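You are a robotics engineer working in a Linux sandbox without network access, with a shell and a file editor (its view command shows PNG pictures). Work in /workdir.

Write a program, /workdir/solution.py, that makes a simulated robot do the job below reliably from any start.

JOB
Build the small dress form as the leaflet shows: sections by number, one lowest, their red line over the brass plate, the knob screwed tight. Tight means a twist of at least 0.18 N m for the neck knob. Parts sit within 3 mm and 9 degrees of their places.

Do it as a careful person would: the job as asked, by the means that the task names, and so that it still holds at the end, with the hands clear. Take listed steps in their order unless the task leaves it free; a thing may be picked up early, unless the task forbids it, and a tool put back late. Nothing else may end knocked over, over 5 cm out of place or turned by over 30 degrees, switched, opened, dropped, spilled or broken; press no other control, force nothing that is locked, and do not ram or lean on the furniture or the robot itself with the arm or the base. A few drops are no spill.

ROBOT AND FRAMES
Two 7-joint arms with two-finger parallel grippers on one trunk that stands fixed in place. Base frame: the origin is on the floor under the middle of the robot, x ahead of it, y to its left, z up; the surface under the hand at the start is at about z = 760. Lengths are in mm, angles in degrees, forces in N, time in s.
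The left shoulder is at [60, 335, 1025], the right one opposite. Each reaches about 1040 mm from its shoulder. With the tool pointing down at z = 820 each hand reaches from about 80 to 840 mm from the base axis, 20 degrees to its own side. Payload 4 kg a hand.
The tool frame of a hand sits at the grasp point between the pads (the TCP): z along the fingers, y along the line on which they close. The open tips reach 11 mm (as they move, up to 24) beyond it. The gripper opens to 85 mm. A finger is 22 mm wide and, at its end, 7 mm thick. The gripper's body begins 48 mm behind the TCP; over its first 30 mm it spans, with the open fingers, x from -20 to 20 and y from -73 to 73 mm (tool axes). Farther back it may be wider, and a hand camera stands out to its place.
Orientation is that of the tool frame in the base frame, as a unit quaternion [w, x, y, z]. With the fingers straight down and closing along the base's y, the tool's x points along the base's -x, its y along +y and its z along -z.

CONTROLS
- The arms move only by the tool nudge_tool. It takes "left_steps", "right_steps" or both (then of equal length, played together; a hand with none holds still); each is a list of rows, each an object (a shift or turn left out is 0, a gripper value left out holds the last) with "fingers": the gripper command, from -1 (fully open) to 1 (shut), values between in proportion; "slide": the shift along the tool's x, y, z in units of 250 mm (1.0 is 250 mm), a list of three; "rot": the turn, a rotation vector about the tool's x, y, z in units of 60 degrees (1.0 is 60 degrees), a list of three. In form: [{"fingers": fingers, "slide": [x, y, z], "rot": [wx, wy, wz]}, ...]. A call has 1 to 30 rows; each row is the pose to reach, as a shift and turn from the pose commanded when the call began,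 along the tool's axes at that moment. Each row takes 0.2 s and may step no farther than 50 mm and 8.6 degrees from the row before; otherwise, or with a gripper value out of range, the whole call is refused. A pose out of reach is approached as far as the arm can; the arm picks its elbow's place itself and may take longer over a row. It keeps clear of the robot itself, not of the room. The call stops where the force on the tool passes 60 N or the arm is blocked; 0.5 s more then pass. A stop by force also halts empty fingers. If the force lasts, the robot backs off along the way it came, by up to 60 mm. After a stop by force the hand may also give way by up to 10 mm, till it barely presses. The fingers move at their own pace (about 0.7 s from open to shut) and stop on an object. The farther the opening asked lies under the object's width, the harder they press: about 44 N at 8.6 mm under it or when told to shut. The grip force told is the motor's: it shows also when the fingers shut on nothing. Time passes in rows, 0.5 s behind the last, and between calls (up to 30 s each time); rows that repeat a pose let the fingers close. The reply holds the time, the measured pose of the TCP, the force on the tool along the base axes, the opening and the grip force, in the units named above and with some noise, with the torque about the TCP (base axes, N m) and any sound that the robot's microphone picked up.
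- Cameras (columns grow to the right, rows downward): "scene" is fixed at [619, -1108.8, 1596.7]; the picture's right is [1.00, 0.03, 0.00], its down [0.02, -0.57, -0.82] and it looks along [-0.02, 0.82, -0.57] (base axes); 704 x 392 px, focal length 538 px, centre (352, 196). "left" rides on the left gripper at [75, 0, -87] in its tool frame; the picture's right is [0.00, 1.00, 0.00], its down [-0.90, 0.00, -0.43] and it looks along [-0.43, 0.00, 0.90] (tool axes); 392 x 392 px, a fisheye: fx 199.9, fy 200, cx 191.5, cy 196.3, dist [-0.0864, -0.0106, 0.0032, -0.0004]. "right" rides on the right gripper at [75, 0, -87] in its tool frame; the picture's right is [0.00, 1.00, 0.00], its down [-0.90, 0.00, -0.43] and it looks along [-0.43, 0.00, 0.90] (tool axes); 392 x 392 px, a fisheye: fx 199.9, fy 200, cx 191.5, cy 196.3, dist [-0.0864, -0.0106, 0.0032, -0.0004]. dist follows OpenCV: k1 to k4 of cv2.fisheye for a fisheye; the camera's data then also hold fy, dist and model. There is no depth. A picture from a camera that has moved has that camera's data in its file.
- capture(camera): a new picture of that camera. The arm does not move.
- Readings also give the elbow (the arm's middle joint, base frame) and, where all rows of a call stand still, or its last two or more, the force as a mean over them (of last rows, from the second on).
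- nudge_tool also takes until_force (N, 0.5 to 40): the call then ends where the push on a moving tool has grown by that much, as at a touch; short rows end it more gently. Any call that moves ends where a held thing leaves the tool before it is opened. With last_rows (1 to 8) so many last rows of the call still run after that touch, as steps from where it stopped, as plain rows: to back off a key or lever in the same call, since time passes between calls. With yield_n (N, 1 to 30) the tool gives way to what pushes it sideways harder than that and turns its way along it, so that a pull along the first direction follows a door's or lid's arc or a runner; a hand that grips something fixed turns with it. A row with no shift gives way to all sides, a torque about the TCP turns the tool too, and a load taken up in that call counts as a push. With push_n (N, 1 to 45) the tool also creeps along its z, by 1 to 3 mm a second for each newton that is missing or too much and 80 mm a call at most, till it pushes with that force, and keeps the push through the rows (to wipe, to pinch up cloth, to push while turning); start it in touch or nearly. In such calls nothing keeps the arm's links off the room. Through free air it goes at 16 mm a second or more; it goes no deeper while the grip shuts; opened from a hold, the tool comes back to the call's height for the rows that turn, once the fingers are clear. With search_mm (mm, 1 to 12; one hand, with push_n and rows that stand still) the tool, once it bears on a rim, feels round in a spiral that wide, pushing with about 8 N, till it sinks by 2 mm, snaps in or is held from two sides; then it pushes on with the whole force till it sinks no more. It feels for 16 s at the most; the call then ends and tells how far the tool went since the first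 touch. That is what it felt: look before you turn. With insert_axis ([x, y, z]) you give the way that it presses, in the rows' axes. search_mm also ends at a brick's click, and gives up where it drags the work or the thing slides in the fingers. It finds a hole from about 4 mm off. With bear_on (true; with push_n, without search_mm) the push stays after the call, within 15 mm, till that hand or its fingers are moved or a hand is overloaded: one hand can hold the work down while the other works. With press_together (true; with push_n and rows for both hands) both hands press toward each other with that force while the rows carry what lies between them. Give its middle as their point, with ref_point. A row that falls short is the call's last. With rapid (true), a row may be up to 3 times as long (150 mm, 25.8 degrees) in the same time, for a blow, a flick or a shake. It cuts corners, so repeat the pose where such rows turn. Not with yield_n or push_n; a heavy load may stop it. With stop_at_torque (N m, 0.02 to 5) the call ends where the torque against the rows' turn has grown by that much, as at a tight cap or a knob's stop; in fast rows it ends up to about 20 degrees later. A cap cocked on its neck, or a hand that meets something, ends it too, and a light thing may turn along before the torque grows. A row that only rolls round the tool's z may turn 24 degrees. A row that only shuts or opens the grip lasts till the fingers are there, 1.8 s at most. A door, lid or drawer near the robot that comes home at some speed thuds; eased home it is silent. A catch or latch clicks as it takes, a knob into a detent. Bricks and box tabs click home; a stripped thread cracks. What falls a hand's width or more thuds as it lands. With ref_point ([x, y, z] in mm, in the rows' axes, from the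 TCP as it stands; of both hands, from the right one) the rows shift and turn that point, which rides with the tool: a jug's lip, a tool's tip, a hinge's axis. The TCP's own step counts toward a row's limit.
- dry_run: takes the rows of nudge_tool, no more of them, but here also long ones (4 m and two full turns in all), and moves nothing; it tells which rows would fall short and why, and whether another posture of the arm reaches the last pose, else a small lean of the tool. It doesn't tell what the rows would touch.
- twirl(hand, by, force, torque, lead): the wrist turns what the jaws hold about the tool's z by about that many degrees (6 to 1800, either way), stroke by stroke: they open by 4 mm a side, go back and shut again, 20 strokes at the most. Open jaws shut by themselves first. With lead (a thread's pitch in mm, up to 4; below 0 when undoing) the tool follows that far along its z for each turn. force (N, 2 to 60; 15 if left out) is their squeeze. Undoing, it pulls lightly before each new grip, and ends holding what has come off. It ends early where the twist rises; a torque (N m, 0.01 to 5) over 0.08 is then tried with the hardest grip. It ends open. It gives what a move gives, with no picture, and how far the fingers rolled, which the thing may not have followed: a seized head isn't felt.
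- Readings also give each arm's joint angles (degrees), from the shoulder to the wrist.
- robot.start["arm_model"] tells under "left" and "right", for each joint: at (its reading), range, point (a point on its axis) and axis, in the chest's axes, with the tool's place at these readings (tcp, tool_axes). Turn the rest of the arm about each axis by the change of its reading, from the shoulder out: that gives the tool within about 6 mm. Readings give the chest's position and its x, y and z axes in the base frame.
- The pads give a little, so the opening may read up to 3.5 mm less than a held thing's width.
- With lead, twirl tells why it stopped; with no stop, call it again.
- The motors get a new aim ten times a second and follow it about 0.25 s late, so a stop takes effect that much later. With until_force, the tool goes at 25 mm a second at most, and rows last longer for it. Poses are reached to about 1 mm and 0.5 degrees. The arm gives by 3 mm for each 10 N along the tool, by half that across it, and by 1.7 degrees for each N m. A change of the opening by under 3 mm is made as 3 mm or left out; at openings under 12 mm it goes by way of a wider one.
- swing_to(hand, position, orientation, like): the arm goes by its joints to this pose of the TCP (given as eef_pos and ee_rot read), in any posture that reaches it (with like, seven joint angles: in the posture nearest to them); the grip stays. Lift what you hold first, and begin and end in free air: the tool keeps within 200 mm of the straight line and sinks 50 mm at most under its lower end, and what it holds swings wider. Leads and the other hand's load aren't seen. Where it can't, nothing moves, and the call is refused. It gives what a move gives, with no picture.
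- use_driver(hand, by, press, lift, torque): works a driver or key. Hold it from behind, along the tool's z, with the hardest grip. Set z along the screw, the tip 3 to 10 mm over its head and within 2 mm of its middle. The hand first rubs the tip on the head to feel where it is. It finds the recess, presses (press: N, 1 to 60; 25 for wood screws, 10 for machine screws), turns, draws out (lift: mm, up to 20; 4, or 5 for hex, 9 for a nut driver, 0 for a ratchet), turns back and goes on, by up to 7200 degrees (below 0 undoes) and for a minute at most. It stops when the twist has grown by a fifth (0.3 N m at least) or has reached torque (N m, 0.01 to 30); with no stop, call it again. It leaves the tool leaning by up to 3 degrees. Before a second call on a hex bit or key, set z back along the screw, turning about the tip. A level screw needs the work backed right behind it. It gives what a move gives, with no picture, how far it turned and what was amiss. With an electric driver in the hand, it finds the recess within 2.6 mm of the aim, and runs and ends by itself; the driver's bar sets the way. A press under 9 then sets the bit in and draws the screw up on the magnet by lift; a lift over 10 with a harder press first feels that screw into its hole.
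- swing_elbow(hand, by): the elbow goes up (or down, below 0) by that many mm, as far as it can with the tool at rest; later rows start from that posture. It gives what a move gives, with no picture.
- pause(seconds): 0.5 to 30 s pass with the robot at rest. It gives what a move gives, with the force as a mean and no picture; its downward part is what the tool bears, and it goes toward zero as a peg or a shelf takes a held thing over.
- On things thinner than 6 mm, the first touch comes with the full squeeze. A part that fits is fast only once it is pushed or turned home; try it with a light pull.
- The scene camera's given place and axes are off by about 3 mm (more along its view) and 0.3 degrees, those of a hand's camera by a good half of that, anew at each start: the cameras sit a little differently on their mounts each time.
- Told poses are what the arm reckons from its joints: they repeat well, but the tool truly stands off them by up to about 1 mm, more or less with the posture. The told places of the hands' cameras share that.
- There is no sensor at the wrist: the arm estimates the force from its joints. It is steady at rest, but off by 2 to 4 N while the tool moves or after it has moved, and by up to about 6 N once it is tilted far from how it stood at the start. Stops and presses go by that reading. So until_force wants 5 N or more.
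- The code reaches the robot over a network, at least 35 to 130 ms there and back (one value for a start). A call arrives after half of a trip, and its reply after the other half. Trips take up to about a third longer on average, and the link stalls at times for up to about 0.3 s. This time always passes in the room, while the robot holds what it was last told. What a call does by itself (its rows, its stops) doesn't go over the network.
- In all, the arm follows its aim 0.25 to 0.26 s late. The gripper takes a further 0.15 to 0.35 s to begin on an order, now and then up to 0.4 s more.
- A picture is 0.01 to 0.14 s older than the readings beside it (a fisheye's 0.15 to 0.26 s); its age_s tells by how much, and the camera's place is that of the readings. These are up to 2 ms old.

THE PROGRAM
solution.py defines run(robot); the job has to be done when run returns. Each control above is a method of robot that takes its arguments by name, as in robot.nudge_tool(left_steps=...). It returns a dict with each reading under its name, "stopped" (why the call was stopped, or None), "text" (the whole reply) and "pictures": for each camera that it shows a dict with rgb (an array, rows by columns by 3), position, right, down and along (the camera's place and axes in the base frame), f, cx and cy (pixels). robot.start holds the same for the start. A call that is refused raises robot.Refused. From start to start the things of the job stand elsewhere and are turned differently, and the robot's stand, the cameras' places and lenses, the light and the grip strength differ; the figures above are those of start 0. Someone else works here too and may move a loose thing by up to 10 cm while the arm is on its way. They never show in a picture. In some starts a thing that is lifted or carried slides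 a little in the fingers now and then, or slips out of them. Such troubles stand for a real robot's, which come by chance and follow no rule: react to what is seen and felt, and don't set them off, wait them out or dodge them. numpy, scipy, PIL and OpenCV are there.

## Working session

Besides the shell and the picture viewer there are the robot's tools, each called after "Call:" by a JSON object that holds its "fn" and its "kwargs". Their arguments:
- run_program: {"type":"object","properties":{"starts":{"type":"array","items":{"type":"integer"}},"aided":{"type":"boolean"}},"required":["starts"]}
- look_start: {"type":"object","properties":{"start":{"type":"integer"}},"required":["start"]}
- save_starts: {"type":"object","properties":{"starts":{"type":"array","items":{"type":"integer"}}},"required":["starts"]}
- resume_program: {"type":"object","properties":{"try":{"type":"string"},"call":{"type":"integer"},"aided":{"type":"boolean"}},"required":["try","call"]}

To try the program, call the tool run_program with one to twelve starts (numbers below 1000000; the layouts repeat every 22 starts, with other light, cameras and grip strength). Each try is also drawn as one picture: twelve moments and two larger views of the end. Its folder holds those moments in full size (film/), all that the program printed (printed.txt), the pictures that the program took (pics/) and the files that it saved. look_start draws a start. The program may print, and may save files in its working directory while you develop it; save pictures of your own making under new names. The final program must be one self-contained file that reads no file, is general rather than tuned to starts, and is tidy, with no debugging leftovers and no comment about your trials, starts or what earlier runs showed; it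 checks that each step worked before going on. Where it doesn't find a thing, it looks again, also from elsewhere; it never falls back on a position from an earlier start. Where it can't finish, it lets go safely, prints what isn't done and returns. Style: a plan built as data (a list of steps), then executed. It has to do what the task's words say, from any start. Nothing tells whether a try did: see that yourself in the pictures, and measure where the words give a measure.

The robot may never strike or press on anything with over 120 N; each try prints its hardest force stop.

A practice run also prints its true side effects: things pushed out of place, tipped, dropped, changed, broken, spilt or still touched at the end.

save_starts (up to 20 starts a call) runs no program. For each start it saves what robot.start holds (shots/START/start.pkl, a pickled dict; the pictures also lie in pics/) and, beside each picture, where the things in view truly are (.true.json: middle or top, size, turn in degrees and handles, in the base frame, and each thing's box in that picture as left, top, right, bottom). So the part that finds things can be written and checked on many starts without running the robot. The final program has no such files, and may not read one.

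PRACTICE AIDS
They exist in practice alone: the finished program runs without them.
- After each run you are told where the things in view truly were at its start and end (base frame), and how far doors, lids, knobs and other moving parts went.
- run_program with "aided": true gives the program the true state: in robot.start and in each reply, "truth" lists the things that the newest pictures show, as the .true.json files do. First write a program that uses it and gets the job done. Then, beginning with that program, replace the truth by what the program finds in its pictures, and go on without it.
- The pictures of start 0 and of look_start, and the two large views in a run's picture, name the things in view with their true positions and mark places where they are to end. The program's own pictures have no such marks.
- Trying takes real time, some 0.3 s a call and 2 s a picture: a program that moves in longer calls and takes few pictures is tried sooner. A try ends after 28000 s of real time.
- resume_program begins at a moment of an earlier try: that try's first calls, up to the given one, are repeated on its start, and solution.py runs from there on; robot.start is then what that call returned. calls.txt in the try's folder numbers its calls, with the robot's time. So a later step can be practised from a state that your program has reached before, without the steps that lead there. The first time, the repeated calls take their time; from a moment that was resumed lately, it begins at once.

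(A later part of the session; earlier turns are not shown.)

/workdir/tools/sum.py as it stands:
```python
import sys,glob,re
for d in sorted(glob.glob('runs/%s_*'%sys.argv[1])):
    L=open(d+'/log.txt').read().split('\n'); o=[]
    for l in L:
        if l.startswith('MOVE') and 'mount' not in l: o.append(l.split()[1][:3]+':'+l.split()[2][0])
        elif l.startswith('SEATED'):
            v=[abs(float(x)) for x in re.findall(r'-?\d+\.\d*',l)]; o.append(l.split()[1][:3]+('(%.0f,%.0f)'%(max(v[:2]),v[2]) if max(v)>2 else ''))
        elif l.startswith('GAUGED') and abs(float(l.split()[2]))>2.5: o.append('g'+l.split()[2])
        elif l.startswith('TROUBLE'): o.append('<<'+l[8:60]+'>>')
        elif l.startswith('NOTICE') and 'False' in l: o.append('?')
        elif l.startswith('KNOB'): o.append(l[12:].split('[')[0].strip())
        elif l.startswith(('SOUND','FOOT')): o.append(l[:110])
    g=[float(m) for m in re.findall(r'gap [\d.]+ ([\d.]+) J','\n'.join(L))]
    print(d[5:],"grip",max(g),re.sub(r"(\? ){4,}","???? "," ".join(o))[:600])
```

Call:
{"fn": "run_program", "kwargs": {"starts": [40,41,42,43,44,45,46,48,49,50,53,55], "aided": true}}

```text
start 40: the program ran to its end; ended at 909 s after 373 calls; force stops 0; side effects: none; picture: runs/038_start40/film.png
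truly, at the start (base frame, mm): form foot middle [725.0, -63.0, 777.0], turned 7.0 degrees; form pole middle [766.0, -339.0, 770.0], turned 150.0 degrees; hem spacer middle [502.0, -119.0, 770.0], turned 47.0 degrees; hem section middle [377.0, 152.0, 772.0], turned -136.0 degrees; hip section middle [587.0, -173.0, 772.0], turned 154.0 degrees; belly section middle [643.0, 140.0, 771.0], turned -37.0 degrees; waist section middle [634.0, -319.0, 771.0], turned -150.0 degrees; rib section middle [469.0, -2.0, 771.0], turned 108.0 degrees; bust section middle [568.0, 279.0, 773.0], turned -50.0 degrees; shoulder section middle [515.0, 111.0, 773.0], turned -89.0 degrees; form neck middle [785.0, -189.0, 770.0], turned 43.0 degrees; neck knob middle [721.0, -264.0, 775.0], turned 73.0 degrees
truly, at the end (base frame, mm): form foot middle [725.0, -64.0, 777.0], turned 7.0 degrees; form pole middle [725.0, -64.0, 892.0], turned 92.0 degrees; hem spacer middle [725.0, -64.0, 808.0], turned 95.0 degrees; hem section middle [725.0, -64.0, 830.0], turned 7.0 degrees; hip section middle [725.0, -64.0, 854.0], turned 6.0 degrees; belly section middle [725.0, -64.0, 877.0], turned 5.0 degrees; waist section middle [725.0, -64.0, 899.0], turned 6.0 degrees; rib section middle [725.0, -65.0, 921.0], turned 6.0 degrees; bust section middle [725.0, -67.0, 945.0], turned 5.0 degrees; shoulder section middle [725.0, -64.0, 971.0], turned 6.0 degrees; form neck middle [725.0, -64.0, 994.0], turned 2.0 degrees; neck knob middle [725.0, -64.0, 1019.0], turned 91.0 degrees
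The dress form is built.

start 41: the program ran to its end; ended at 925 s after 398 calls; force stops 0; side effects: none; picture: runs/038_start41/film.png
truly, at the start (base frame, mm): form foot middle [654.0, 66.0, 777.0], turned -63.0 degrees; form pole middle [718.0, -98.0, 770.0], turned -108.0 degrees; hem spacer middle [903.0, -71.0, 770.0], turned -172.0 degrees; hem section middle [396.0, 265.0, 772.0], turned -124.0 degrees; hip section middle [548.0, -101.0, 772.0], turned -11.0 degrees; belly section middle [561.0, 182.0, 771.0], turned -128.0 degrees; waist section middle [680.0, -315.0, 771.0], turned 32.0 degrees; rib section middle [438.0, 150.0, 771.0], turned 113.0 degrees; bust section middle [556.0, 341.0, 773.0], turned -57.0 degrees; shoulder section middle [504.0, 244.0, 773.0], turned 30.0 degrees; form neck middle [722.0, -25.0, 770.0], turned 104.0 degrees; neck knob middle [772.0, -187.0, 775.0], turned 100.0 degrees; leaflet middle [843.0, 330.0, 893.0], turned -63.0 degrees
truly, at the end (base frame, mm): form foot middle [654.0, 66.0, 777.0], turned -63.0 degrees; form pole middle [654.0, 66.0, 892.0], turned 112.0 degrees; hem spacer middle [654.0, 66.0, 808.0], turned -156.0 degrees; hem section middle [654.0, 66.0, 830.0], turned -64.0 degrees; hip section middle [654.0, 66.0, 854.0], turned -64.0 degrees; belly section middle [654.0, 66.0, 877.0], turned -64.0 degrees; waist section middle [654.0, 66.0, 899.0], turned -64.0 degrees; rib section middle [653.0, 65.0, 921.0], turned -65.0 degrees; bust section middle [651.0, 65.0, 945.0], turned -67.0 degrees; shoulder section middle [653.0, 66.0, 971.0], turned -65.0 degrees; form neck middle [654.0, 66.0, 994.0], turned 110.0 degrees; neck knob middle [654.0, 66.0, 1019.0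], turned 163.0 degrees
Trouble at 'thread waist': the waist is not between the fingers.
The dress form is built.

start 42: the program ran to its end; ended at 999 s after 421 calls; force stops 0; side effects: none; picture: runs/038_start42/film.png
truly, at the start (base frame, mm): form foot middle [586.0, -45.0, 777.0], turned 49.0 degrees; form pole middle [841.0, -224.0, 770.0], turned 63.0 degrees; hem spacer middle [840.0, -98.0, 770.0], turned 180.0 degrees; hem section middle [397.0, 190.0, 772.0], turned -35.0 degrees; hip section middle [620.0, -217.0, 772.0], turned 1.0 degrees; belly section middle [644.0, 170.0, 771.0], turned -68.0 degrees; waist section middle [652.0, -426.0, 771.0], turned 175.0 degrees; rib section middle [433.0, 45.0, 771.0], turned 135.0 degrees; bust section middle [501.0, 244.0, 773.0], turned 10.0 degrees; shoulder section middle [552.0, 115.0, 773.0], turned -88.0 degrees; form neck middle [731.0, 69.0, 770.0], turned -145.0 degrees; neck knob middle [736.0, -234.0, 775.0], turned -59.0 degrees; pole block middle [802.0, -298.0, 777.0], turned -80.0 degrees
truly, at the end (base frame, mm): form foot middle [586.0, -46.0, 777.0], turned 49.0 degrees; hem section middle [587.0, -46.0, 830.0], turned 49.0 degrees; hip section middle [587.0, -46.0, 854.0], turned 48.0 degrees; belly section middle [587.0, -46.0, 877.0], turned 49.0 degrees; waist section middle [586.0, -46.0, 899.0], turned 46.0 degrees; rib section middle [587.0, -46.0, 921.0], turned 46.0 degrees; bust section middle [589.0, -48.0, 945.0], turned 47.0 degrees; shoulder section middle [587.0, -46.0, 971.0], turned 47.0 degrees; form neck middle [586.0, -45.0, 994.0], turned -137.0 degrees; neck knob middle [586.0, -46.0, 1019.0], turned 6.0 degrees
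The dress form is built.

start 43: the program ran to its end; ended at 1033 s after 437 calls; force stops 0; side effects: none; picture: runs/038_start43/film.png
truly, at the start (base frame, mm): form foot middle [751.0, 132.0, 777.0], turned 133.0 degrees; form pole middle [674.0, -80.0, 770.0], turned 136.0 degrees; hem spacer middle [650.0, 2.0, 770.0], turned -42.0 degrees; hem section middle [407.0, 360.0, 772.0], turned -41.0 degrees; hip section middle [537.0, 88.0, 772.0], turned -176.0 degrees; belly section middle [659.0, 353.0, 771.0], turned -51.0 degrees; waist section middle [705.0, -128.0, 771.0], turned 40.0 degrees; rib section middle [519.0, 234.0, 771.0], turned -103.0 degrees; bust section middle [591.0, 437.0, 773.0], turned -49.0 degrees; shoulder section middle [628.0, 270.0, 773.0], turned -53.0 degrees; form neck middle [909.0, 123.0, 770.0], turned 143.0 degrees; neck knob middle [758.0, -67.0, 775.0], turned -62.0 degrees; leaflet middle [879.0, 436.0, 893.0], turned -63.0 degrees
truly, at the end (base frame, mm): form foot middle [751.0, 132.0, 777.0], turned 133.0 degrees; hem section middle [751.0, 132.0, 830.0], turned 134.0 degrees; hip section middle [751.0, 132.0, 854.0], turned 133.0 degrees; belly section middle [751.0, 132.0, 877.0], turned 133.0 degrees; waist section middle [751.0, 132.0, 899.0], turned 131.0 degrees; rib section middle [752.0, 133.0, 921.0], turned 132.0 degrees; bust section middle [753.0, 134.0, 945.0], turned 132.0 degrees; shoulder section middle [751.0, 133.0, 971.0], turned 131.0 degrees; form neck middle [751.0, 132.0, 994.0], turned 129.0 degrees; neck knob middle [751.0, 132.0, 1019.0], turned -67.0 degrees
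Trouble at 'screw knob': the knob is not between the fingers.
The dress form is built.

start 44: the program ran to its end; ended at 926 s after 408 calls; force stops 0; side effects: none; picture: runs/038_start44/film.png
truly, at the start (base frame, mm): form foot middle [727.0, 67.0, 777.0], turned -40.0 degrees; form pole middle [794.0, -288.0, 770.0], turned 45.0 degrees; hem spacer middle [587.0, -103.0, 770.0], turned -42.0 degrees; hem section middle [418.0, 301.0, 772.0], turned 43.0 degrees; hip section middle [717.0, -126.0, 772.0], turned -105.0 degrees; belly section middle [618.0, 186.0, 771.0], turned -33.0 degrees; waist section middle [626.0, -190.0, 771.0], turned -15.0 degrees; rib section middle [498.0, 150.0, 771.0], turned 43.0 degrees; bust section middle [564.0, 338.0, 773.0], turned -52.0 degrees; shoulder section middle [519.0, 265.0, 773.0], turned -51.0 degrees; form neck middle [533.0, -51.0, 770.0], turned -103.0 degrees; neck knob middle [850.0, -33.0, 775.0], turned -110.0 degrees
truly, at the end (base frame, mm): form foot middle [727.0, 67.0, 777.0], turned -39.0 degrees; form pole middle [727.0, 67.0, 892.0], turned 136.0 degrees; hem spacer middle [727.0, 67.0, 808.0], turned -41.0 degrees; hem section middle [727.0, 67.0, 830.0], turned -39.0 degrees; hip section middle [727.0, 67.0, 854.0], turned -39.0 degrees; belly section middle [727.0, 67.0, 877.0], turned -40.0 degrees; waist section middle [727.0, 67.0, 899.0], turned -39.0 degrees; rib section middle [727.0, 66.0, 921.0], turned -40.0 degrees; bust section middle [725.0, 65.0, 945.0], turned -41.0 degrees; shoulder section middle [727.0, 67.0, 971.0], turned -42.0 degrees; form neck middle [727.0, 67.0, 994.0], turned -47.0 degrees; neck knob middle [727.0, 67.0, 1019.0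], turned -84.0 degrees
The dress form is built.

start 45: the program ran to its end; ended at 979 s after 433 calls; force stops 0; side effects: none; picture: runs/038_start45/film.png
truly, at the start (base frame, mm): form foot middle [685.0, 118.0, 777.0], turned 143.0 degrees; form pole middle [957.0, -102.0, 770.0], turned 32.0 degrees; hem spacer middle [717.0, -166.0, 770.0], turned -76.0 degrees; hem section middle [410.0, 245.0, 772.0], turned -57.0 degrees; hip section middle [601.0, -53.0, 772.0], turned -142.0 degrees; belly section middle [533.0, 198.0, 771.0], turned -71.0 degrees; waist section middle [575.0, -235.0, 771.0], turned 56.0 degrees; rib section middle [391.0, 114.0, 771.0], turned 16.0 degrees; bust section middle [535.0, 386.0, 773.0], turned -47.0 degrees; shoulder section middle [486.0, 317.0, 773.0], turned -59.0 degrees; form neck middle [430.0, 3.0, 770.0], turned -93.0 degrees; neck knob middle [744.0, -88.0, 775.0], turned -128.0 degrees; leaflet middle [808.0, 366.0, 893.0], turned -63.0 degrees
truly, at the end (base frame, mm): form foot middle [686.0, 118.0, 777.0], turned 143.0 degrees; form pole middle [686.0, 118.0, 892.0], turned 49.0 degrees; hem spacer middle [686.0, 118.0, 808.0], turned -37.0 degrees; hem section middle [685.0, 118.0, 830.0], turned 143.0 degrees; hip section middle [685.0, 118.0, 854.0], turned 142.0 degrees; belly section middle [685.0, 118.0, 877.0], turned 142.0 degrees; waist section middle [685.0, 118.0, 899.0], turned 142.0 degrees; rib section middle [686.0, 119.0, 921.0], turned 141.0 degrees; bust section middle [687.0, 121.0, 945.0], turned 142.0 degrees; shoulder section middle [686.0, 119.0, 971.0], turned 141.0 degrees; form neck middle [685.0, 118.0, 994.0], turned -41.0 degrees; neck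 knob middle [686.0, 118.0, 1019.0], turned -92.0 degrees
Trouble at 'thread rib': the left hand did not arrive: stopped in row 1 (left hand): the held thing left the tool; the commanded pose is now the measured one.
The dress form is built.

start 46: the program ran to its end; ended at 940 s after 416 calls; force stops 0; side effects: none; picture: runs/038_start46/film.png
truly, at the start (base frame, mm): form foot middle [582.0, -27.0, 777.0], turned 146.0 degrees; form pole middle [734.0, -259.0, 770.0], turned 166.0 degrees; hem spacer middle [730.0, 4.0, 770.0], turned -13.0 degrees; hem section middle [326.0, 209.0, 772.0], turned -26.0 degrees; hip section middle [526.0, -196.0, 772.0], turned 32.0 degrees; belly section middle [588.0, 140.0, 771.0], turned -41.0 degrees; waist section middle [650.0, -294.0, 771.0], turned 163.0 degrees; rib section middle [353.0, 50.0, 771.0], turned 59.0 degrees; bust section middle [527.0, 231.0, 773.0], turned -45.0 degrees; shoulder section middle [437.0, 114.0, 773.0], turned -33.0 degrees; form neck middle [437.0, -112.0, 770.0], turned -91.0 degrees; neck knob middle [674.0, -129.0, 775.0], turned 27.0 degrees; leaflet middle [773.0, 260.0, 893.0], turned -63.0 degrees
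truly, at the end (base frame, mm): form foot middle [582.0, -27.0, 777.0], turned 146.0 degrees; form pole middle [582.0, -27.0, 892.0], turned 141.0 degrees; hem spacer middle [582.0, -27.0, 808.0], turned -34.0 degrees; hem section middle [582.0, -27.0, 830.0], turned 146.0 degrees; hip section middle [582.0, -27.0, 854.0], turned 144.0 degrees; belly section middle [582.0, -27.0, 877.0], turned 145.0 degrees; waist section middle [582.0, -27.0, 899.0], turned 145.0 degrees; rib section middle [582.0, -26.0, 921.0], turned 145.0 degrees; bust section middle [584.0, -25.0, 945.0], turned 144.0 degrees; shoulder section middle [582.0, -27.0, 971.0], turned 144.0 degrees; form neck middle [582.0, -27.0, 994.0], turned -38.0 degrees; neck knob middle [582.0, -27.0, 1019.0], turned 67.0 degrees
The dress form is built.

start 48: the program ran to its end; ended at 993 s after 449 calls; force stops 0; side effects: none; picture: runs/038_start48/film.png
truly, at the start (base frame, mm): form foot middle [587.0, -41.0, 777.0], turned -91.0 degrees; form pole middle [917.0, -150.0, 770.0], turned 0.0 degrees; hem spacer middle [479.0, -165.0, 770.0], turned -177.0 degrees; hem section middle [350.0, 168.0, 772.0], turned -69.0 degrees; hip section middle [540.0, -250.0, 772.0], turned -168.0 degrees; belly section middle [550.0, 145.0, 771.0], turned -93.0 degrees; waist section middle [627.0, -351.0, 771.0], turned -47.0 degrees; rib section middle [409.0, -71.0, 771.0], turned 162.0 degrees; bust section middle [505.0, 277.0, 773.0], turned -50.0 degrees; shoulder section middle [442.0, 66.0, 773.0], turned -37.0 degrees; form neck middle [725.0, -93.0, 770.0], turned 65.0 degrees; neck knob middle [681.0, -270.0, 775.0], turned 177.0 degrees; leaflet middle [773.0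, 260.0, 893.0], turned -63.0 degrees
truly, at the end (base frame, mm): form foot middle [588.0, -41.0, 777.0], turned -91.0 degrees; hem section middle [588.0, -41.0, 830.0], turned -91.0 degrees; hip section middle [588.0, -41.0, 854.0], turned -92.0 degrees; belly section middle [588.0, -41.0, 877.0], turned -92.0 degrees; waist section middle [588.0, -41.0, 899.0], turned -93.0 degrees; rib section middle [587.0, -41.0, 921.0], turned -92.0 degrees; bust section middle [584.0, -40.0, 945.0], turned -94.0 degrees; shoulder section middle [587.0, -41.0, 971.0], turned -92.0 degrees; form neck middle [588.0, -41.0, 994.0], turned 82.0 degrees; neck knob middle [588.0, -41.0, 1019.0], turned -109.0 degrees
Trouble at 'thread shoulder': the shoulder does not go in.
The dress form is built.

start 49: the program ran to its end; ended at 986 s after 442 calls; force stops 0; side effects: none; picture: runs/038_start49/film.png
truly, at the start (base frame, mm): form foot middle [581.0, 127.0, 777.0], turned -43.0 degrees; form pole middle [750.0, -188.0, 770.0], turned -18.0 degrees; hem spacer middle [767.0, -59.0, 770.0], turned -174.0 degrees; hem section middle [418.0, 285.0, 772.0], turned -45.0 degrees; hip section middle [539.0, -182.0, 772.0], turned 122.0 degrees; belly section middle [649.0, 235.0, 771.0], turned 130.0 degrees; waist section middle [675.0, -257.0, 771.0], turned 29.0 degrees; rib section middle [399.0, 163.0, 771.0], turned -46.0 degrees; bust section middle [493.0, 360.0, 773.0], turned -112.0 degrees; shoulder section middle [522.0, 240.0, 773.0], turned 36.0 degrees; form neck middle [672.0, -30.0, 770.0], turned 114.0 degrees; neck knob middle [696.0, -135.0, 775.0], turned -62.0 degrees
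truly, at the end (base frame, mm): form foot middle [581.0, 128.0, 777.0], turned -43.0 degrees; form pole middle [581.0, 128.0, 892.0], turned 132.0 degrees; hem spacer middle [581.0, 128.0, 808.0], turned -136.0 degrees; hem section middle [581.0, 128.0, 830.0], turned -43.0 degrees; hip section middle [581.0, 128.0, 854.0], turned -43.0 degrees; belly section middle [581.0, 128.0, 877.0], turned -45.0 degrees; waist section middle [581.0, 128.0, 899.0], turned -45.0 degrees; rib section middle [580.0, 127.0, 921.0], turned -46.0 degrees; bust section middle [579.0, 125.0, 945.0], turned -45.0 degrees; shoulder section middle [580.0, 127.0, 971.0], turned -46.0 degrees; form neck middle [580.0, 128.0, 994.0], turned 132.0 degrees; neck knob middle [581.0, 128.0, 1019.0], turned 37.0 degrees
The dress form is built.

start 50: the program ran to its end; ended at 943 s after 407 calls; force stops 0; side effects: none; picture: runs/038_start50/film.png
truly, at the start (base frame, mm): form foot middle [674.0, 10.0, 777.0], turned 138.0 degrees; form pole middle [770.0, -95.0, 770.0], turned 106.0 degrees; hem spacer middle [868.0, -118.0, 770.0], turned -119.0 degrees; hem section middle [353.0, 234.0, 772.0], turned -73.0 degrees; hip section middle [581.0, -278.0, 772.0], turned 53.0 degrees; belly section middle [584.0, 209.0, 771.0], turned -61.0 degrees; waist section middle [685.0, -347.0, 771.0], turned 58.0 degrees; rib section middle [439.0, 110.0, 771.0], turned 170.0 degrees; bust section middle [482.0, 298.0, 773.0], turned 118.0 degrees; shoulder section middle [538.0, 136.0, 773.0], turned 136.0 degrees; form neck middle [461.0, -73.0, 770.0], turned 159.0 degrees; neck knob middle [733.0, -211.0, 775.0], turned -57.0 degrees; pole block middle [826.0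, -268.0, 777.0], turned -63.0 degrees
truly, at the end (base frame, mm): form foot middle [675.0, 10.0, 777.0], turned 138.0 degrees; form pole middle [675.0, 10.0, 892.0], turned 134.0 degrees; hem spacer middle [675.0, 10.0, 808.0], turned -134.0 degrees; hem section middle [675.0, 10.0, 830.0], turned 138.0 degrees; hip section middle [674.0, 10.0, 854.0], turned 135.0 degrees; belly section middle [675.0, 10.0, 877.0], turned 135.0 degrees; waist section middle [675.0, 10.0, 899.0], turned 136.0 degrees; rib section middle [675.0, 10.0, 921.0], turned 137.0 degrees; bust section middle [677.0, 12.0, 945.0], turned 136.0 degrees; shoulder section middle [675.0, 10.0, 971.0], turned 133.0 degrees; form neck middle [675.0, 10.0, 994.0], turned 135.0 degrees; neck knob middle [675.0, 10.0, 1019.0], turned 13.0 degrees
The dress form is built.

start 53: the program ran to its end; ended at 1008 s after 431 calls; force stops 0; side effects: none; picture: runs/038_start53/film.png
truly, at the start (base frame, mm): form foot middle [624.0, -81.0, 777.0], turned 16.0 degrees; form pole middle [853.0, -70.0, 770.0], turned -1.0 degrees; hem spacer middle [937.0, -181.0, 770.0], turned 142.0 degrees; hem section middle [407.0, 160.0, 772.0], turned -147.0 degrees; hip section middle [564.0, -246.0, 772.0], turned -169.0 degrees; belly section middle [690.0, 113.0, 771.0], turned -60.0 degrees; waist section middle [742.0, -377.0, 771.0], turned -154.0 degrees; rib section middle [491.0, -6.0, 771.0], turned 99.0 degrees; bust section middle [601.0, 233.0, 773.0], turned -54.0 degrees; shoulder section middle [561.0, 100.0, 773.0], turned -72.0 degrees; form neck middle [806.0, -187.0, 770.0], turned 89.0 degrees; neck knob middle [670.0, -219.0, 775.0], turned 174.0 degrees
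truly, at the end (base frame, mm): form foot middle [624.0, -81.0, 777.0], turned 16.0 degrees; form pole middle [624.0, -81.0, 892.0], turned -168.0 degrees; hem spacer middle [624.0, -81.0, 808.0], turned -164.0 degrees; hem section middle [624.0, -81.0, 830.0], turned 17.0 degrees; hip section middle [624.0, -81.0, 854.0], turned 16.0 degrees; belly section middle [624.0, -81.0, 877.0], turned 15.0 degrees; waist section middle [624.0, -81.0, 899.0], turned 16.0 degrees; rib section middle [624.0, -82.0, 921.0], turned 14.0 degrees; bust section middle [625.0, -84.0, 945.0], turned 15.0 degrees; shoulder section middle [624.0, -82.0, 971.0], turned 15.0 degrees; form neck middle [624.0, -81.0, 994.0], turned 100.0 degrees; neck knob middle [624.0, -81.0, 1019.0], turned 99.0 degrees
The dress form is built.

start 55: the program ran to its end; ended at 1030 s after 471 calls; force stops 0; side effects: none; picture: runs/038_start55/film.png
truly, at the start (base frame, mm): form foot middle [686.0, 107.0, 777.0], turned -116.0 degrees; form pole middle [926.0, -119.0, 770.0], turned 11.0 degrees; hem spacer middle [723.0, -115.0, 770.0], turned 107.0 degrees; hem section middle [393.0, 319.0, 772.0], turned -31.0 degrees; hip section middle [534.0, -10.0, 772.0], turned 134.0 degrees; belly section middle [621.0, 324.0, 771.0], turned -63.0 degrees; waist section middle [624.0, -158.0, 771.0], turned -103.0 degrees; rib section middle [503.0, 188.0, 771.0], turned 77.0 degrees; bust section middle [563.0, 422.0, 773.0], turned -62.0 degrees; shoulder section middle [563.0, 259.0, 773.0], turned -53.0 degrees; form neck middle [781.0, 190.0, 770.0], turned -143.0 degrees; neck knob middle [773.0, 5.0, 775.0], turned -11.0 degrees
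truly, at the end (base frame, mm): form foot middle [686.0, 107.0, 777.0], turned -116.0 degrees; form pole middle [686.0, 107.0, 892.0], turned 59.0 degrees; hem section middle [686.0, 107.0, 830.0], turned -116.0 degrees; hip section middle [686.0, 107.0, 854.0], turned -119.0 degrees; belly section middle [686.0, 107.0, 877.0], turned -118.0 degrees; waist section middle [686.0, 107.0, 899.0], turned -116.0 degrees; rib section middle [686.0, 107.0, 921.0], turned -118.0 degrees; bust section middle [684.0, 108.0, 945.0], turned -118.0 degrees; shoulder section middle [686.0, 107.0, 971.0], turned -118.0 degrees; form neck middle [687.0, 106.0, 994.0], turned -121.0 degrees; neck knob middle [686.0, 107.0, 1019.0], turned -11.0 degrees
Trouble at 'thread hip': the right hand did not arrive: stopped in row 4 (right hand): the held thing left the tool; the commanded pose is now the measured one.
The dress form is built.
```

```bash
cd /workdir && ls && wc -l src/*.py && python3 tools/sum.py 038 | cut -c1-220 | head -120
```

```text
mk.sh
pics
runs
shots
solution.py
src
start0
tools
view
  221 src/a_base.py
  111 src/b_arm.py
  356 src/c_plan.py
  156 src/d_hand.py
  386 src/e_see.py
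  143 src/f_eyes.py
  357 src/g_job.py
 1730 total
038_start40 grip 39.7 pol spa hem hip:s hip bel wai:s wai rib bus sho nec 5.1 tq 0.7 tq 0.36 0.15 0.16 0.15 0.09 0.17 0.11 -1.9 tq 0.17 0.11 0.09 0.2 0.16 0.3 0.32 -1.9 tq 0.3 0.32 0.35 0.29 0.45 0.26 0.49
038_start41 grip 42.3 pol spa hem hip bel:s bel wai:s <<the waist is not between the fingers>> wai:s wai rib bus sho nec 5.2 tq -0.4 tq 0.06 0.07 -0.14 0.12 -0.02 -0.12 -0.12 -1.5 tq -0.12 -0.12 -0.01 0.0 -0.13 -0.18 -0.
038_start42 grip 42.5 pol:s pol spa hem:s hem hip bel:s g-4.2 bel wai:s g-5.6 wai rib:s rib bus sho:s sho nec 5.3 tq -0.2 tq -0.14 -0.08 -0.04 0.0 -0.15 -0.23 0.04 -1.9 tq -0.23 0.04 -0.1 0.02 0.1 0.18 0.34 -2.3 tq 0.18 
038_start43 grip 40.6 pol ? ? spa hem hip bel:s bel wai:s wai rib bus:s bus sho:s sho nec <<the knob is not between the fingers>> kno:s 6.2 tq -0.1 tq -0.04 -0.03 -0.11 -0.07 0.04 0.04 -0.01 -1.5 tq 0.04 -0.01 -0.03 -0.0
038_start44 grip 37.6 pol:d ? pol:d ? pol ? spa hem:s hem hip:s hip bel:s bel wai rib bus sho nec kno:s 7.4 tq 0.8 tq -0.05 -0.02 0.04 0.0 -0.04 0.11 0.27 0.7 tq 0.11 0.27 0.39 0.17 0.18 0.31 0.11
038_start45 grip 43.5 pol:d pol:s pol spa hem hip bel wai:s g-3.3 wai rib:s ? rib:s <<the left hand did not arrive: stopped in row 1 (left>> rib bus:s bus sho:s sho nec 6.8 tq 0.1 tq 0.05 0.15 0.19 0.18 0.17 0.27 0.28 -0
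038_start46 grip 22.5 pol spa hem:s hem hip:s hip bel:s bel wai rib:s rib bus:s bus sho:s sho nec 6.5 tq -0.7 tq -0.06 0.07 0.09 0.17 0.07 0.09 0.11 -0.5 tq 0.09 0.11 0.14 0.18 0.16 0.29 0.17
038_start48 grip 22.5 pol:d pol:s pol spa hem:s hem hip:s hip bel:s bel wai rib bus sho:s <<the shoulder does not go in>> nec 7.0 tq -0.2 tq -0.03 -0.18 -0.09 -0.08 0.04 -0.1 0.09 -0.7 tq -0.1 0.09 0.0 0.03 0.12 0.05 0.1
038_start49 grip 29.6 pol:d pol:s pol ? ? ? spa hem:s hem hip:s hip bel:s bel:s bel:s bel wai:s wai rib:s rib bus sho nec(1,4) 6.4 tq -0.1 tq 0.1 0.25 0.12 0.12 0.18 0.18 0.2 -0.5 tq 0.18 0.2 0.18 0.28 0.39 0.37 0.19
038_start50 grip 32.5 pol:s g2.6 pol spa hem hip:s ? hip:s hip bel:s bel wai:s wai rib bus sho nec(3,0) 5.4 tq -0.1 tq 0.17 0.14 0.13 0.04 0.27 0.13 0.05 -2.0 tq 0.13 0.05 0.26 0.08 0.14 0.11 0.36 -2.2 tq 0.11 0.36 0.33 
038_start53 grip 24.3 pol:d pol:s pol spa hem hip:s hip bel:s bel wai:s wai rib:s rib bus sho nec 6.3 tq -0.0 tq 0.16 0.12 0.32 0.23 0.16 0.21 0.32 -1.4 tq 0.21 0.32 0.32 0.34 0.41 0.23 0.31 -0.7 tq 0.23 0.31 0.25 0.28 0
038_start55 grip 34.5 ? ? ? pol:d pol:s pol spa hem:s hem <<the right hand did not arrive: stopped in row 4 (rig>> hip bel:s bel g-5.6 wai rib:s rib bus:s bus sho:s sho nec 6.4 tq 0.2 tq -0.03 -0.03 -0.13 -0.15 0.02 -0.0
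```

```bash
cd /workdir && cat mk.sh && cat src/g_job.py
```

```text
#!/bin/bash
# mk.sh [clean|dev|quiet] [extra files]
cd /workdir; mode=$1; shift
python3 - "$mode" "$@" <<'P'
import sys,glob
s='\n\n\n'.join(open(f).read().strip('\n') for f in sorted(glob.glob('src/[a-z]_*.py')))+'\n'
if sys.argv[1]!='clean': s+='DEV_AFTER=%s\n'%(sys.argv[1]=='dev')+open('tools/dev.py').read()
for f in sys.argv[2:]: s+=open(f).read()
open('solution.py','w').write(s); compile(s,'solution.py','exec')
P
# ---------------------------------------------------------------- the job

Step = namedtuple("Step", "action thing")
PLAN = [
    Step("survey", "table"),
    Step("insert", "pole"),
    *(Step("thread", name) for name in STACK),
    Step("screw", "knob"),
    Step("withdraw", "hands"),
]
ATTEMPTS = 8
STROKE = 100                # how far the knob is turned with one grip
STROKE_OPENING = 40
DESCENT = 1.25 * STROKE / 360       # of the knob in one stroke


def spiral(pitch, rings):
    """Offsets at which to try a hole: the middle first, then ring by ring."""
    return [np.zeros(3)] + [ring * pitch * direction(angle) for ring in range(1, rings + 1)
                            for angle in np.arange(0, 360, 60 / ring)]


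class Job:
    def __init__(self, robot):
        self.robot, self.planner = robot, Planner(robot.start)
        self.hands = Hands(robot, self.planner)
        self.eyes = Eyes(robot, self.planner, self.hands)
        self.places = self.planner.places
        self.move = None        # the move under way
        self.wrench = None      # the move that has set the knob on the stud
        self.braced = None      # the hand that holds the foot down, and its visit
        self.last_seen = {}     # where to begin looking for a part that was lost
        self.missed = {}        # where a close look has failed to show a part

    # ---- picking and carrying

    def choose(self, name):
        if name not in self.places:
            self.eyes.search(name, self.last_seen.get(name))
        moves = self.planner.moves(name, self.hands.joints)
        if not moves:
            self.last_seen[name] = self.places.pop(name)[:2]
            raise Trouble(f"the {name} is out of reach")
        return min(moves, key=lambda move: move.cost + self.hands.change_cost(move.side))

    def corrected(self, hand, move):
        """The move fitted to where a close look shows its part, or None if it needs planning anew."""
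        name, before = move.name, self.places[move.name]
        self.last_seen[name] = before[:2]
        if not self.eyes.notice(self.eyes.view(hand), name):
            if np.linalg.norm(self.missed.get(name, np.inf) - before[:2]) < 6:
                self.places[name] = before
                return move     # it does not show from here, but a search has found it at this place again
            self.missed[name] = self.places.pop(name, before)[:2]
            return None
        change = self.places[name] - before
        if np.linalg.norm(change[:2]) > 12 or abs(change[2]) > 10:
            return None
        correction = lying_pose(name, self.places[name]) @ np.linalg.inv(lying_pose(name, before))
        pick = self.planner.visit(hand.side, list(correction @ move.pick.poses), move.grasp.opening, [name], hand.joints)
        return pick and move._replace(pick=pick)

    def take(self, hand, move):
        tool = move.pick.poses[1]
        hand.go_freely(shifted(tool, 32 * Z), opening=move.grasp.opening)
        if hand.feel(tool) and hand.pose[2, 3] > tool[2, 3] + 3:
            raise Trouble(f"the fingers met something over the {move.name}")
        hand.grip(0)
        self.check_grip(hand, move)
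        del self.places[move.name]
        hand.load = placed(move.grasp.held, part_points(move.name))

    @staticmethod
    def holds(hand, move):
        return abs(hand.gap - move.grasp.width) < max(move.grasp.width / 4, 2)

    def check_grip(self, hand, move):
        if not self.holds(hand, move):
            raise Trouble(f"the {move.name} is not between the fingers")

    def let_go(self, hand, move, away):
        hand.grip(move.grasp.opening)
        hand.load = hand.load[:0]
        if hand.go(away):
            raise Trouble(f"the hand does not come free of the {move.name}")
        hand.grip(85)
        self.move = None

    def set_down(self, hand, move, tool):
        hand.go_freely(shifted(tool, 15 * Z))
        hand.feel(shifted(tool, -4 * Z))
        self.places[move.name] = place_of(move.name, tool @ move.grasp.held)
        self.let_go(hand, move, shifted(tool, HOVER * Z))

    def drag(self, hand, move):
        *way, down, away = move.pick.poses[1:]
        hand.pass_freely(traced(way, 12, 3.5)[1:])
        self.check_grip(hand, move)
        hand.feel(down)
        self.places[move.name] = place_of(move.name, down @ move.grasp.held)
        self.let_go(hand, move, away)

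    def fetch(self, name):
        """Brings a part over the foot, by way of a handier place if need be.  Gives the hand and its move."""
        for _ in range(10):
            move = self.choose(name)
            hand = self.hands.ready(move.side)
            hand.travel(move.pick)
            self.move = move = self.corrected(hand, move)
            if not move:
                continue
            self.take(hand, move)
            if move.kind == "drag":
                self.drag(hand, move)
                continue
            hand.go_freely(move.pick.poses[-1], step=15)
            self.check_grip(hand, move)
            hand.travel(move.place)
            self.check_grip(hand, move)
            if move.kind == "mount":
                return hand, move
            self.set_down(hand, move, move.place.poses[1])
        raise Trouble(f"the {name} could not be brought to the foot")

    def recover(self):
        """Brings the hands back to free air.  What one of them still holds goes back to where it came from,
        unless it is on the pole, which it would draw out of the socket."""
        self.unbrace()
        move = self.move
        if not move:
            return
        hand = self.hands[move.side]
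        hand.aim = hand.pose
        self.last_seen[move.name] = (hand.pose @ move.grasp.held)[:2, 3]
        at_place = move.place and np.linalg.norm(hand.pose[:2, 3] - move.place.poses[0][:2, 3]) < 25
        at_form = at_place and move.kind == "mount" and move.name not in self.planner.built
        top = (move.place if at_place else move.pick).poses[0][2, 3]
        above = shifted(hand.aim, max(top - hand.aim[2, 3], 0) * Z)
        threaded = at_form and move.name in STACK and (hand.pose @ move.grasp.held)[2, 3] < STUD_TIP - 20
        if len(hand.load):
            hand.grip(0)
        if len(hand.load) and hand.gap > 5 and move.kind != "drag" and not threaded:
            hand.go(above, step=10)
            hand.travel(move.pick)
            self.set_down(hand, move, move.pick.poses[1])
            if at_form:
                self.eyes.find_foot()
        elif at_form and move.name in STACK and self.has_slid_home(hand, move):
            self.settle(hand, move, move.grasp.held)
        else:
            self.places.pop(move.name, None)
            self.let_go(hand, move, above)

    def has_slid_home(self, hand, move):
        """Opens the hand at the pole and feels whether the part then lies on its seat."""
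        hand.grip(move.grasp.opening)
        if hand.feel(move.place.poses[1], force=10) and hand.miss(move.place.poses[1]) > 4:
            return False
        hand.grip(move.grasp.width - 16)
        return self.holds(hand, move)

    # ---- fitting parts

    def rest(self, hand, move, tool, above, below):
        """Feels down for the held part to bear on something near a tool pose.  Gives the height over it, or NaN."""
        start = shifted(tool, above * Z)
        rise = shifted(hand.aim, max(start[2, 3] - hand.aim[2, 3], 0) * Z)
        hand.pass_freely(traced([hand.aim, rise, start], 12, 7)[1:])
        touched = hand.feel(shifted(tool, -below * Z), force=6, step=3)
        self.check_grip(hand, move)
        return hand.pose[2, 3] - tool[2, 3] if touched else np.nan

    def gauged(self, hand, move, held, mouth):
        """The part's pose in the hand, with its height taken from a touch beside the opening."""
        beside = shifted(move.target, (mouth - move.target[2, 3]) * Z + 10 * hand.aim[:3, 1])
        tool = beside @ np.linalg.inv(held)
        height = self.rest(hand, move, tool, 14, 14)
        if np.isnan(height):
            raise Trouble("the foot is not where it was")
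        return np.linalg.inv(tool) @ shifted(beside, -height * Z)

    def lower(self, hand, move, held, mouth, pecks):
        """Lowers a part to its seat, trying other offsets where it stops at the mouth and other turns below it."""
        seat, pecks, twists = move.target[2, 3], iter(pecks), iter((4, -4, 8, -8, 12, -12, 0))
        offset, twist, lowest = next(pecks), 0, mouth - 3

        def tool(height):
            part = swivelled(move.target, twist, move.target[:3, 3])
            return shifted(part, offset + (height - seat) * Z) @ np.linalg.inv(held)

        height = mouth
        while offset is not None and twist is not None:
            rise = shifted(hand.aim, 4 * Z)
            hand.through(traced([hand.aim, rise, tool(height + 4)], 10, 7)[1:])
            while True:
                hand.feel(tool(seat - 14), force=7 if height > mouth - 5 else 11)
                self.check_grip(hand, move)
                height = (hand.pose @ held)[2, 3]
                if height < seat - 8:
                    raise Trouble(f"the {move.name} found no seat")
                if height < seat + 8:
                    self.places["foot"][:2] = (hand.pose @ held)[:2, 3]
                    return
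                if height > lowest - 2:
                    break
                lowest = height
            offset, twist = (next(pecks, None), twist) if height > mouth - 5 else (offset, next(twists, None))
        raise Trouble(f"the {move.name} does not go in")

    def settle(self, hand, move, held):
        """Gives a seated part its final turn and leaves it."""
        if move.name in SECTIONS:
            seated = frame(turn(Z, self.places["foot"][2] + TWIST_ALLOWANCE), (hand.pose @ held)[:3, 3] + 0.5 * Z)
            hand.go(seated @ np.linalg.inv(held), angle=2.5)
        self.planner.built.append(move.name)
        self.let_go(hand, move, shifted(hand.aim, (move.place.poses[-1][2, 3] - hand.aim[2, 3]) * Z))

    # ---- the knob

    def start_knob(self):
        """Sets the knob on the stud, where it sinks lower than beside its hole, and gives it a first turn."""
        hand, move = self.fetch("knob")
        release = np.linalg.inv(self.eyes.in_hand(hand, "knob", move.grasp.held))
        tool = swivelled(move.target, STROKE / 2, move.target[:3, 3]) @ release
        on_tip = np.nanmax([self.rest(hand, move, shifted(tool, side * tool[:3, 1]), 22, 2) for side in (6.5, -6.5)] + [0])
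        for offset in spiral(3, 3) if on_tip else ():
            if 2 < on_tip - self.rest(hand, move, shifted(tool, offset), on_tip + 4, 2) < 6:
                break
        else:
            raise Trouble("the knob does not go onto the stud")
        axis = move.target[:3, 3] + offset
        self.places["foot"][:2] = axis[:2]
        self.wrench = move._replace(target=frame(move.target[:3, :3], axis))
        hand.go(swivelled(hand.aim, -STROKE / 2, axis))
        hand.go(swivelled(hand.aim, -STROKE / 2, axis))
        self.planner.built.append("knob")
        self.let_go(hand, move, shifted(hand.aim, 45 * Z))

    def brace(self):
        """Holds the foot down with the free hand.  Gives the visit that is then left for the hand at the knob."""
        worker, planner = self.wrench.side, self.planner
        hand = self.hands.ready(OTHER[worker])
        for visit in sorted(planner.braces(hand.side), key=lambda visit: self.hands.effort(hand.side, visit)):
            posture = visit.exit[(swing_time(hand.joints, visit.entry) + visit.cost).argmin()]
            planner.bracing = {hand.side: planner.arm_solids(hand.side, posture)}
            at_knob = planner.visit(worker, self.wrench.place.poses, STROKE_OPENING, without=["form"])
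            planner.bracing = {}
            if at_knob:
                break
        else:
            raise Trouble("the hands do not both get to the form")
        hand.travel(visit)
        self.braced = hand, visit
        hand.grip(0)
        hand.go_freely(visit.poses[1])
        if not hand.feel(shifted(visit.poses[2], -9 * Z), step=3):
            raise Trouble("the foot is not under the fingers")
        hand.through(np.array([hand.aim] * 5), push_n=28, insert_axis=(-hand.aim[2, :3]).tolist(), bear_on=True)
        planner.bracing = {hand.side: planner.arm_solids(hand.side, hand.joints)}
        return at_knob

    def unbrace(self):
        if self.braced:
            hand, visit = self.braced
            self.hands.ready(hand.side)
            hand.aim = hand.pose
            hand.through(traced([hand.aim, visit.poses[1], visit.poses[0]], 15, 7)[1:])
            hand.grip(85)
            self.braced, self.planner.bracing = None, {}

    def knob_height(self, hand):
        """How far the knob is above its seat, felt with the tips of the shut fingers."""
        gripping = self.wrench.target @ np.linalg.inv(self.wrench.grasp.held)
        near_edge = self.wrench.target[:3, 3] + SHAPES["knob"].height * Z - 3 * direction(lean_of(gripping)[0])
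        tool = frame(gripping[:3, :3], near_edge - gripping[:3, :3] @ (-2, 0, tip_reach(0)))
        hand.go_freely(shifted(hand.aim, (tool[2, 3] + 18 - hand.aim[2, 3]) * Z))
        hand.go_freely(shifted(tool, 18 * Z))
        hand.grip(0)
        hand.feel(shifted(tool, -10 * Z), force=6, step=3)
        height = hand.pose[2, 3] - tool[2, 3]
        hand.go_freely(shifted(tool, 18 * Z))
        hand.grip(STROKE_OPENING)
        if height < -5:
            self.planner.built.remove("knob")
            raise Trouble("the knob is not on the stud")
        return height

    def turn_knob(self, hand, height, strokes):
        """Turns the knob with the hardest grip, following it down from its height."""
        move, angles = self.wrench, np.linspace(STROKE / 2, -STROKE / 2, 13)
        for stroke in range(strokes):
            knob = shifted(move.target, max(height - stroke * DESCENT, 0.5) * Z)
            arc = np.array([swivelled(knob, angle, knob[:3, 3]) for angle in angles]) @ np.linalg.inv(move.grasp.held)
            hand.pass_freely(arc[::-1] if stroke else between(hand.aim, arc[0], 20, 7), STROKE_OPENING)
            hand.through(arc, 0)
            self.check_grip(hand, move)
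        hand.grip(STROKE_OPENING)

    # ---- the steps

    def survey(self, _):
        self.eyes.survey()

    def insert(self, name):
        if name not in self.planner.built:
            hand, move = self.fetch(name)
            mouth = SOCKET_TOP + SHAPES[name].length / 2
            self.lower(hand, move, self.gauged(hand, move, move.grasp.held, mouth), mouth, spiral(1.8, 5))
            self.planner.built.append(name)
            self.let_go(hand, move, shifted(hand.aim, -HOVER * hand.aim[:3, 2]))

    def thread(self, name):
        if name not in self.planner.built:
            hand, move = self.fetch(name)
            held = self.gauged(hand, move, self.eyes.in_hand(hand, name, move.grasp.held), STUD_TIP)
            self.lower(hand, move, held, STUD_TIP, spiral(3, 3))
            self.settle(hand, move, held)

    def screw(self, name):
        """Turns the knob, with the foot held, till it is down on the neck and further strokes only slip."""
        if name not in self.planner.built:
            self.start_knob()
        hand = self.hands[self.wrench.side]
        hand.travel(self.brace())
        height, before = self.knob_height(hand), np.inf
        while before - height > 0.7:
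            self.turn_knob(hand, height, max(int(height / DESCENT) + 1, 5))
            before, height = height, self.knob_height(hand)
        if height > 3.5:
            raise Trouble("the knob does not screw down")
        hand.go_freely(shifted(hand.aim, 50 * Z))
        self.unbrace()

    def withdraw(self, _):
        for hand in self.hands.values():
            hand.park()

    def perform(self, step):
        """Does a step, trying again after trouble.  Tells whether it worked."""
        for _ in range(ATTEMPTS):
            try:
                self.recover()
                getattr(self, step.action)(step.thing)
                return True
            except (Trouble, self.robot.Refused) as trouble:
                print(f"Trouble at '{step.action} {step.thing}': {trouble}.")
        return False


def run(robot):
    job = Job(robot)
    for done, step in enumerate(PLAN):
        if not job.perform(step):
            job.perform(PLAN[-1])
            print("Not done:", ", ".join(f"{action} {thing}" for action, thing in PLAN[done:-1]))
            return
    print("The dress form is built.")
```

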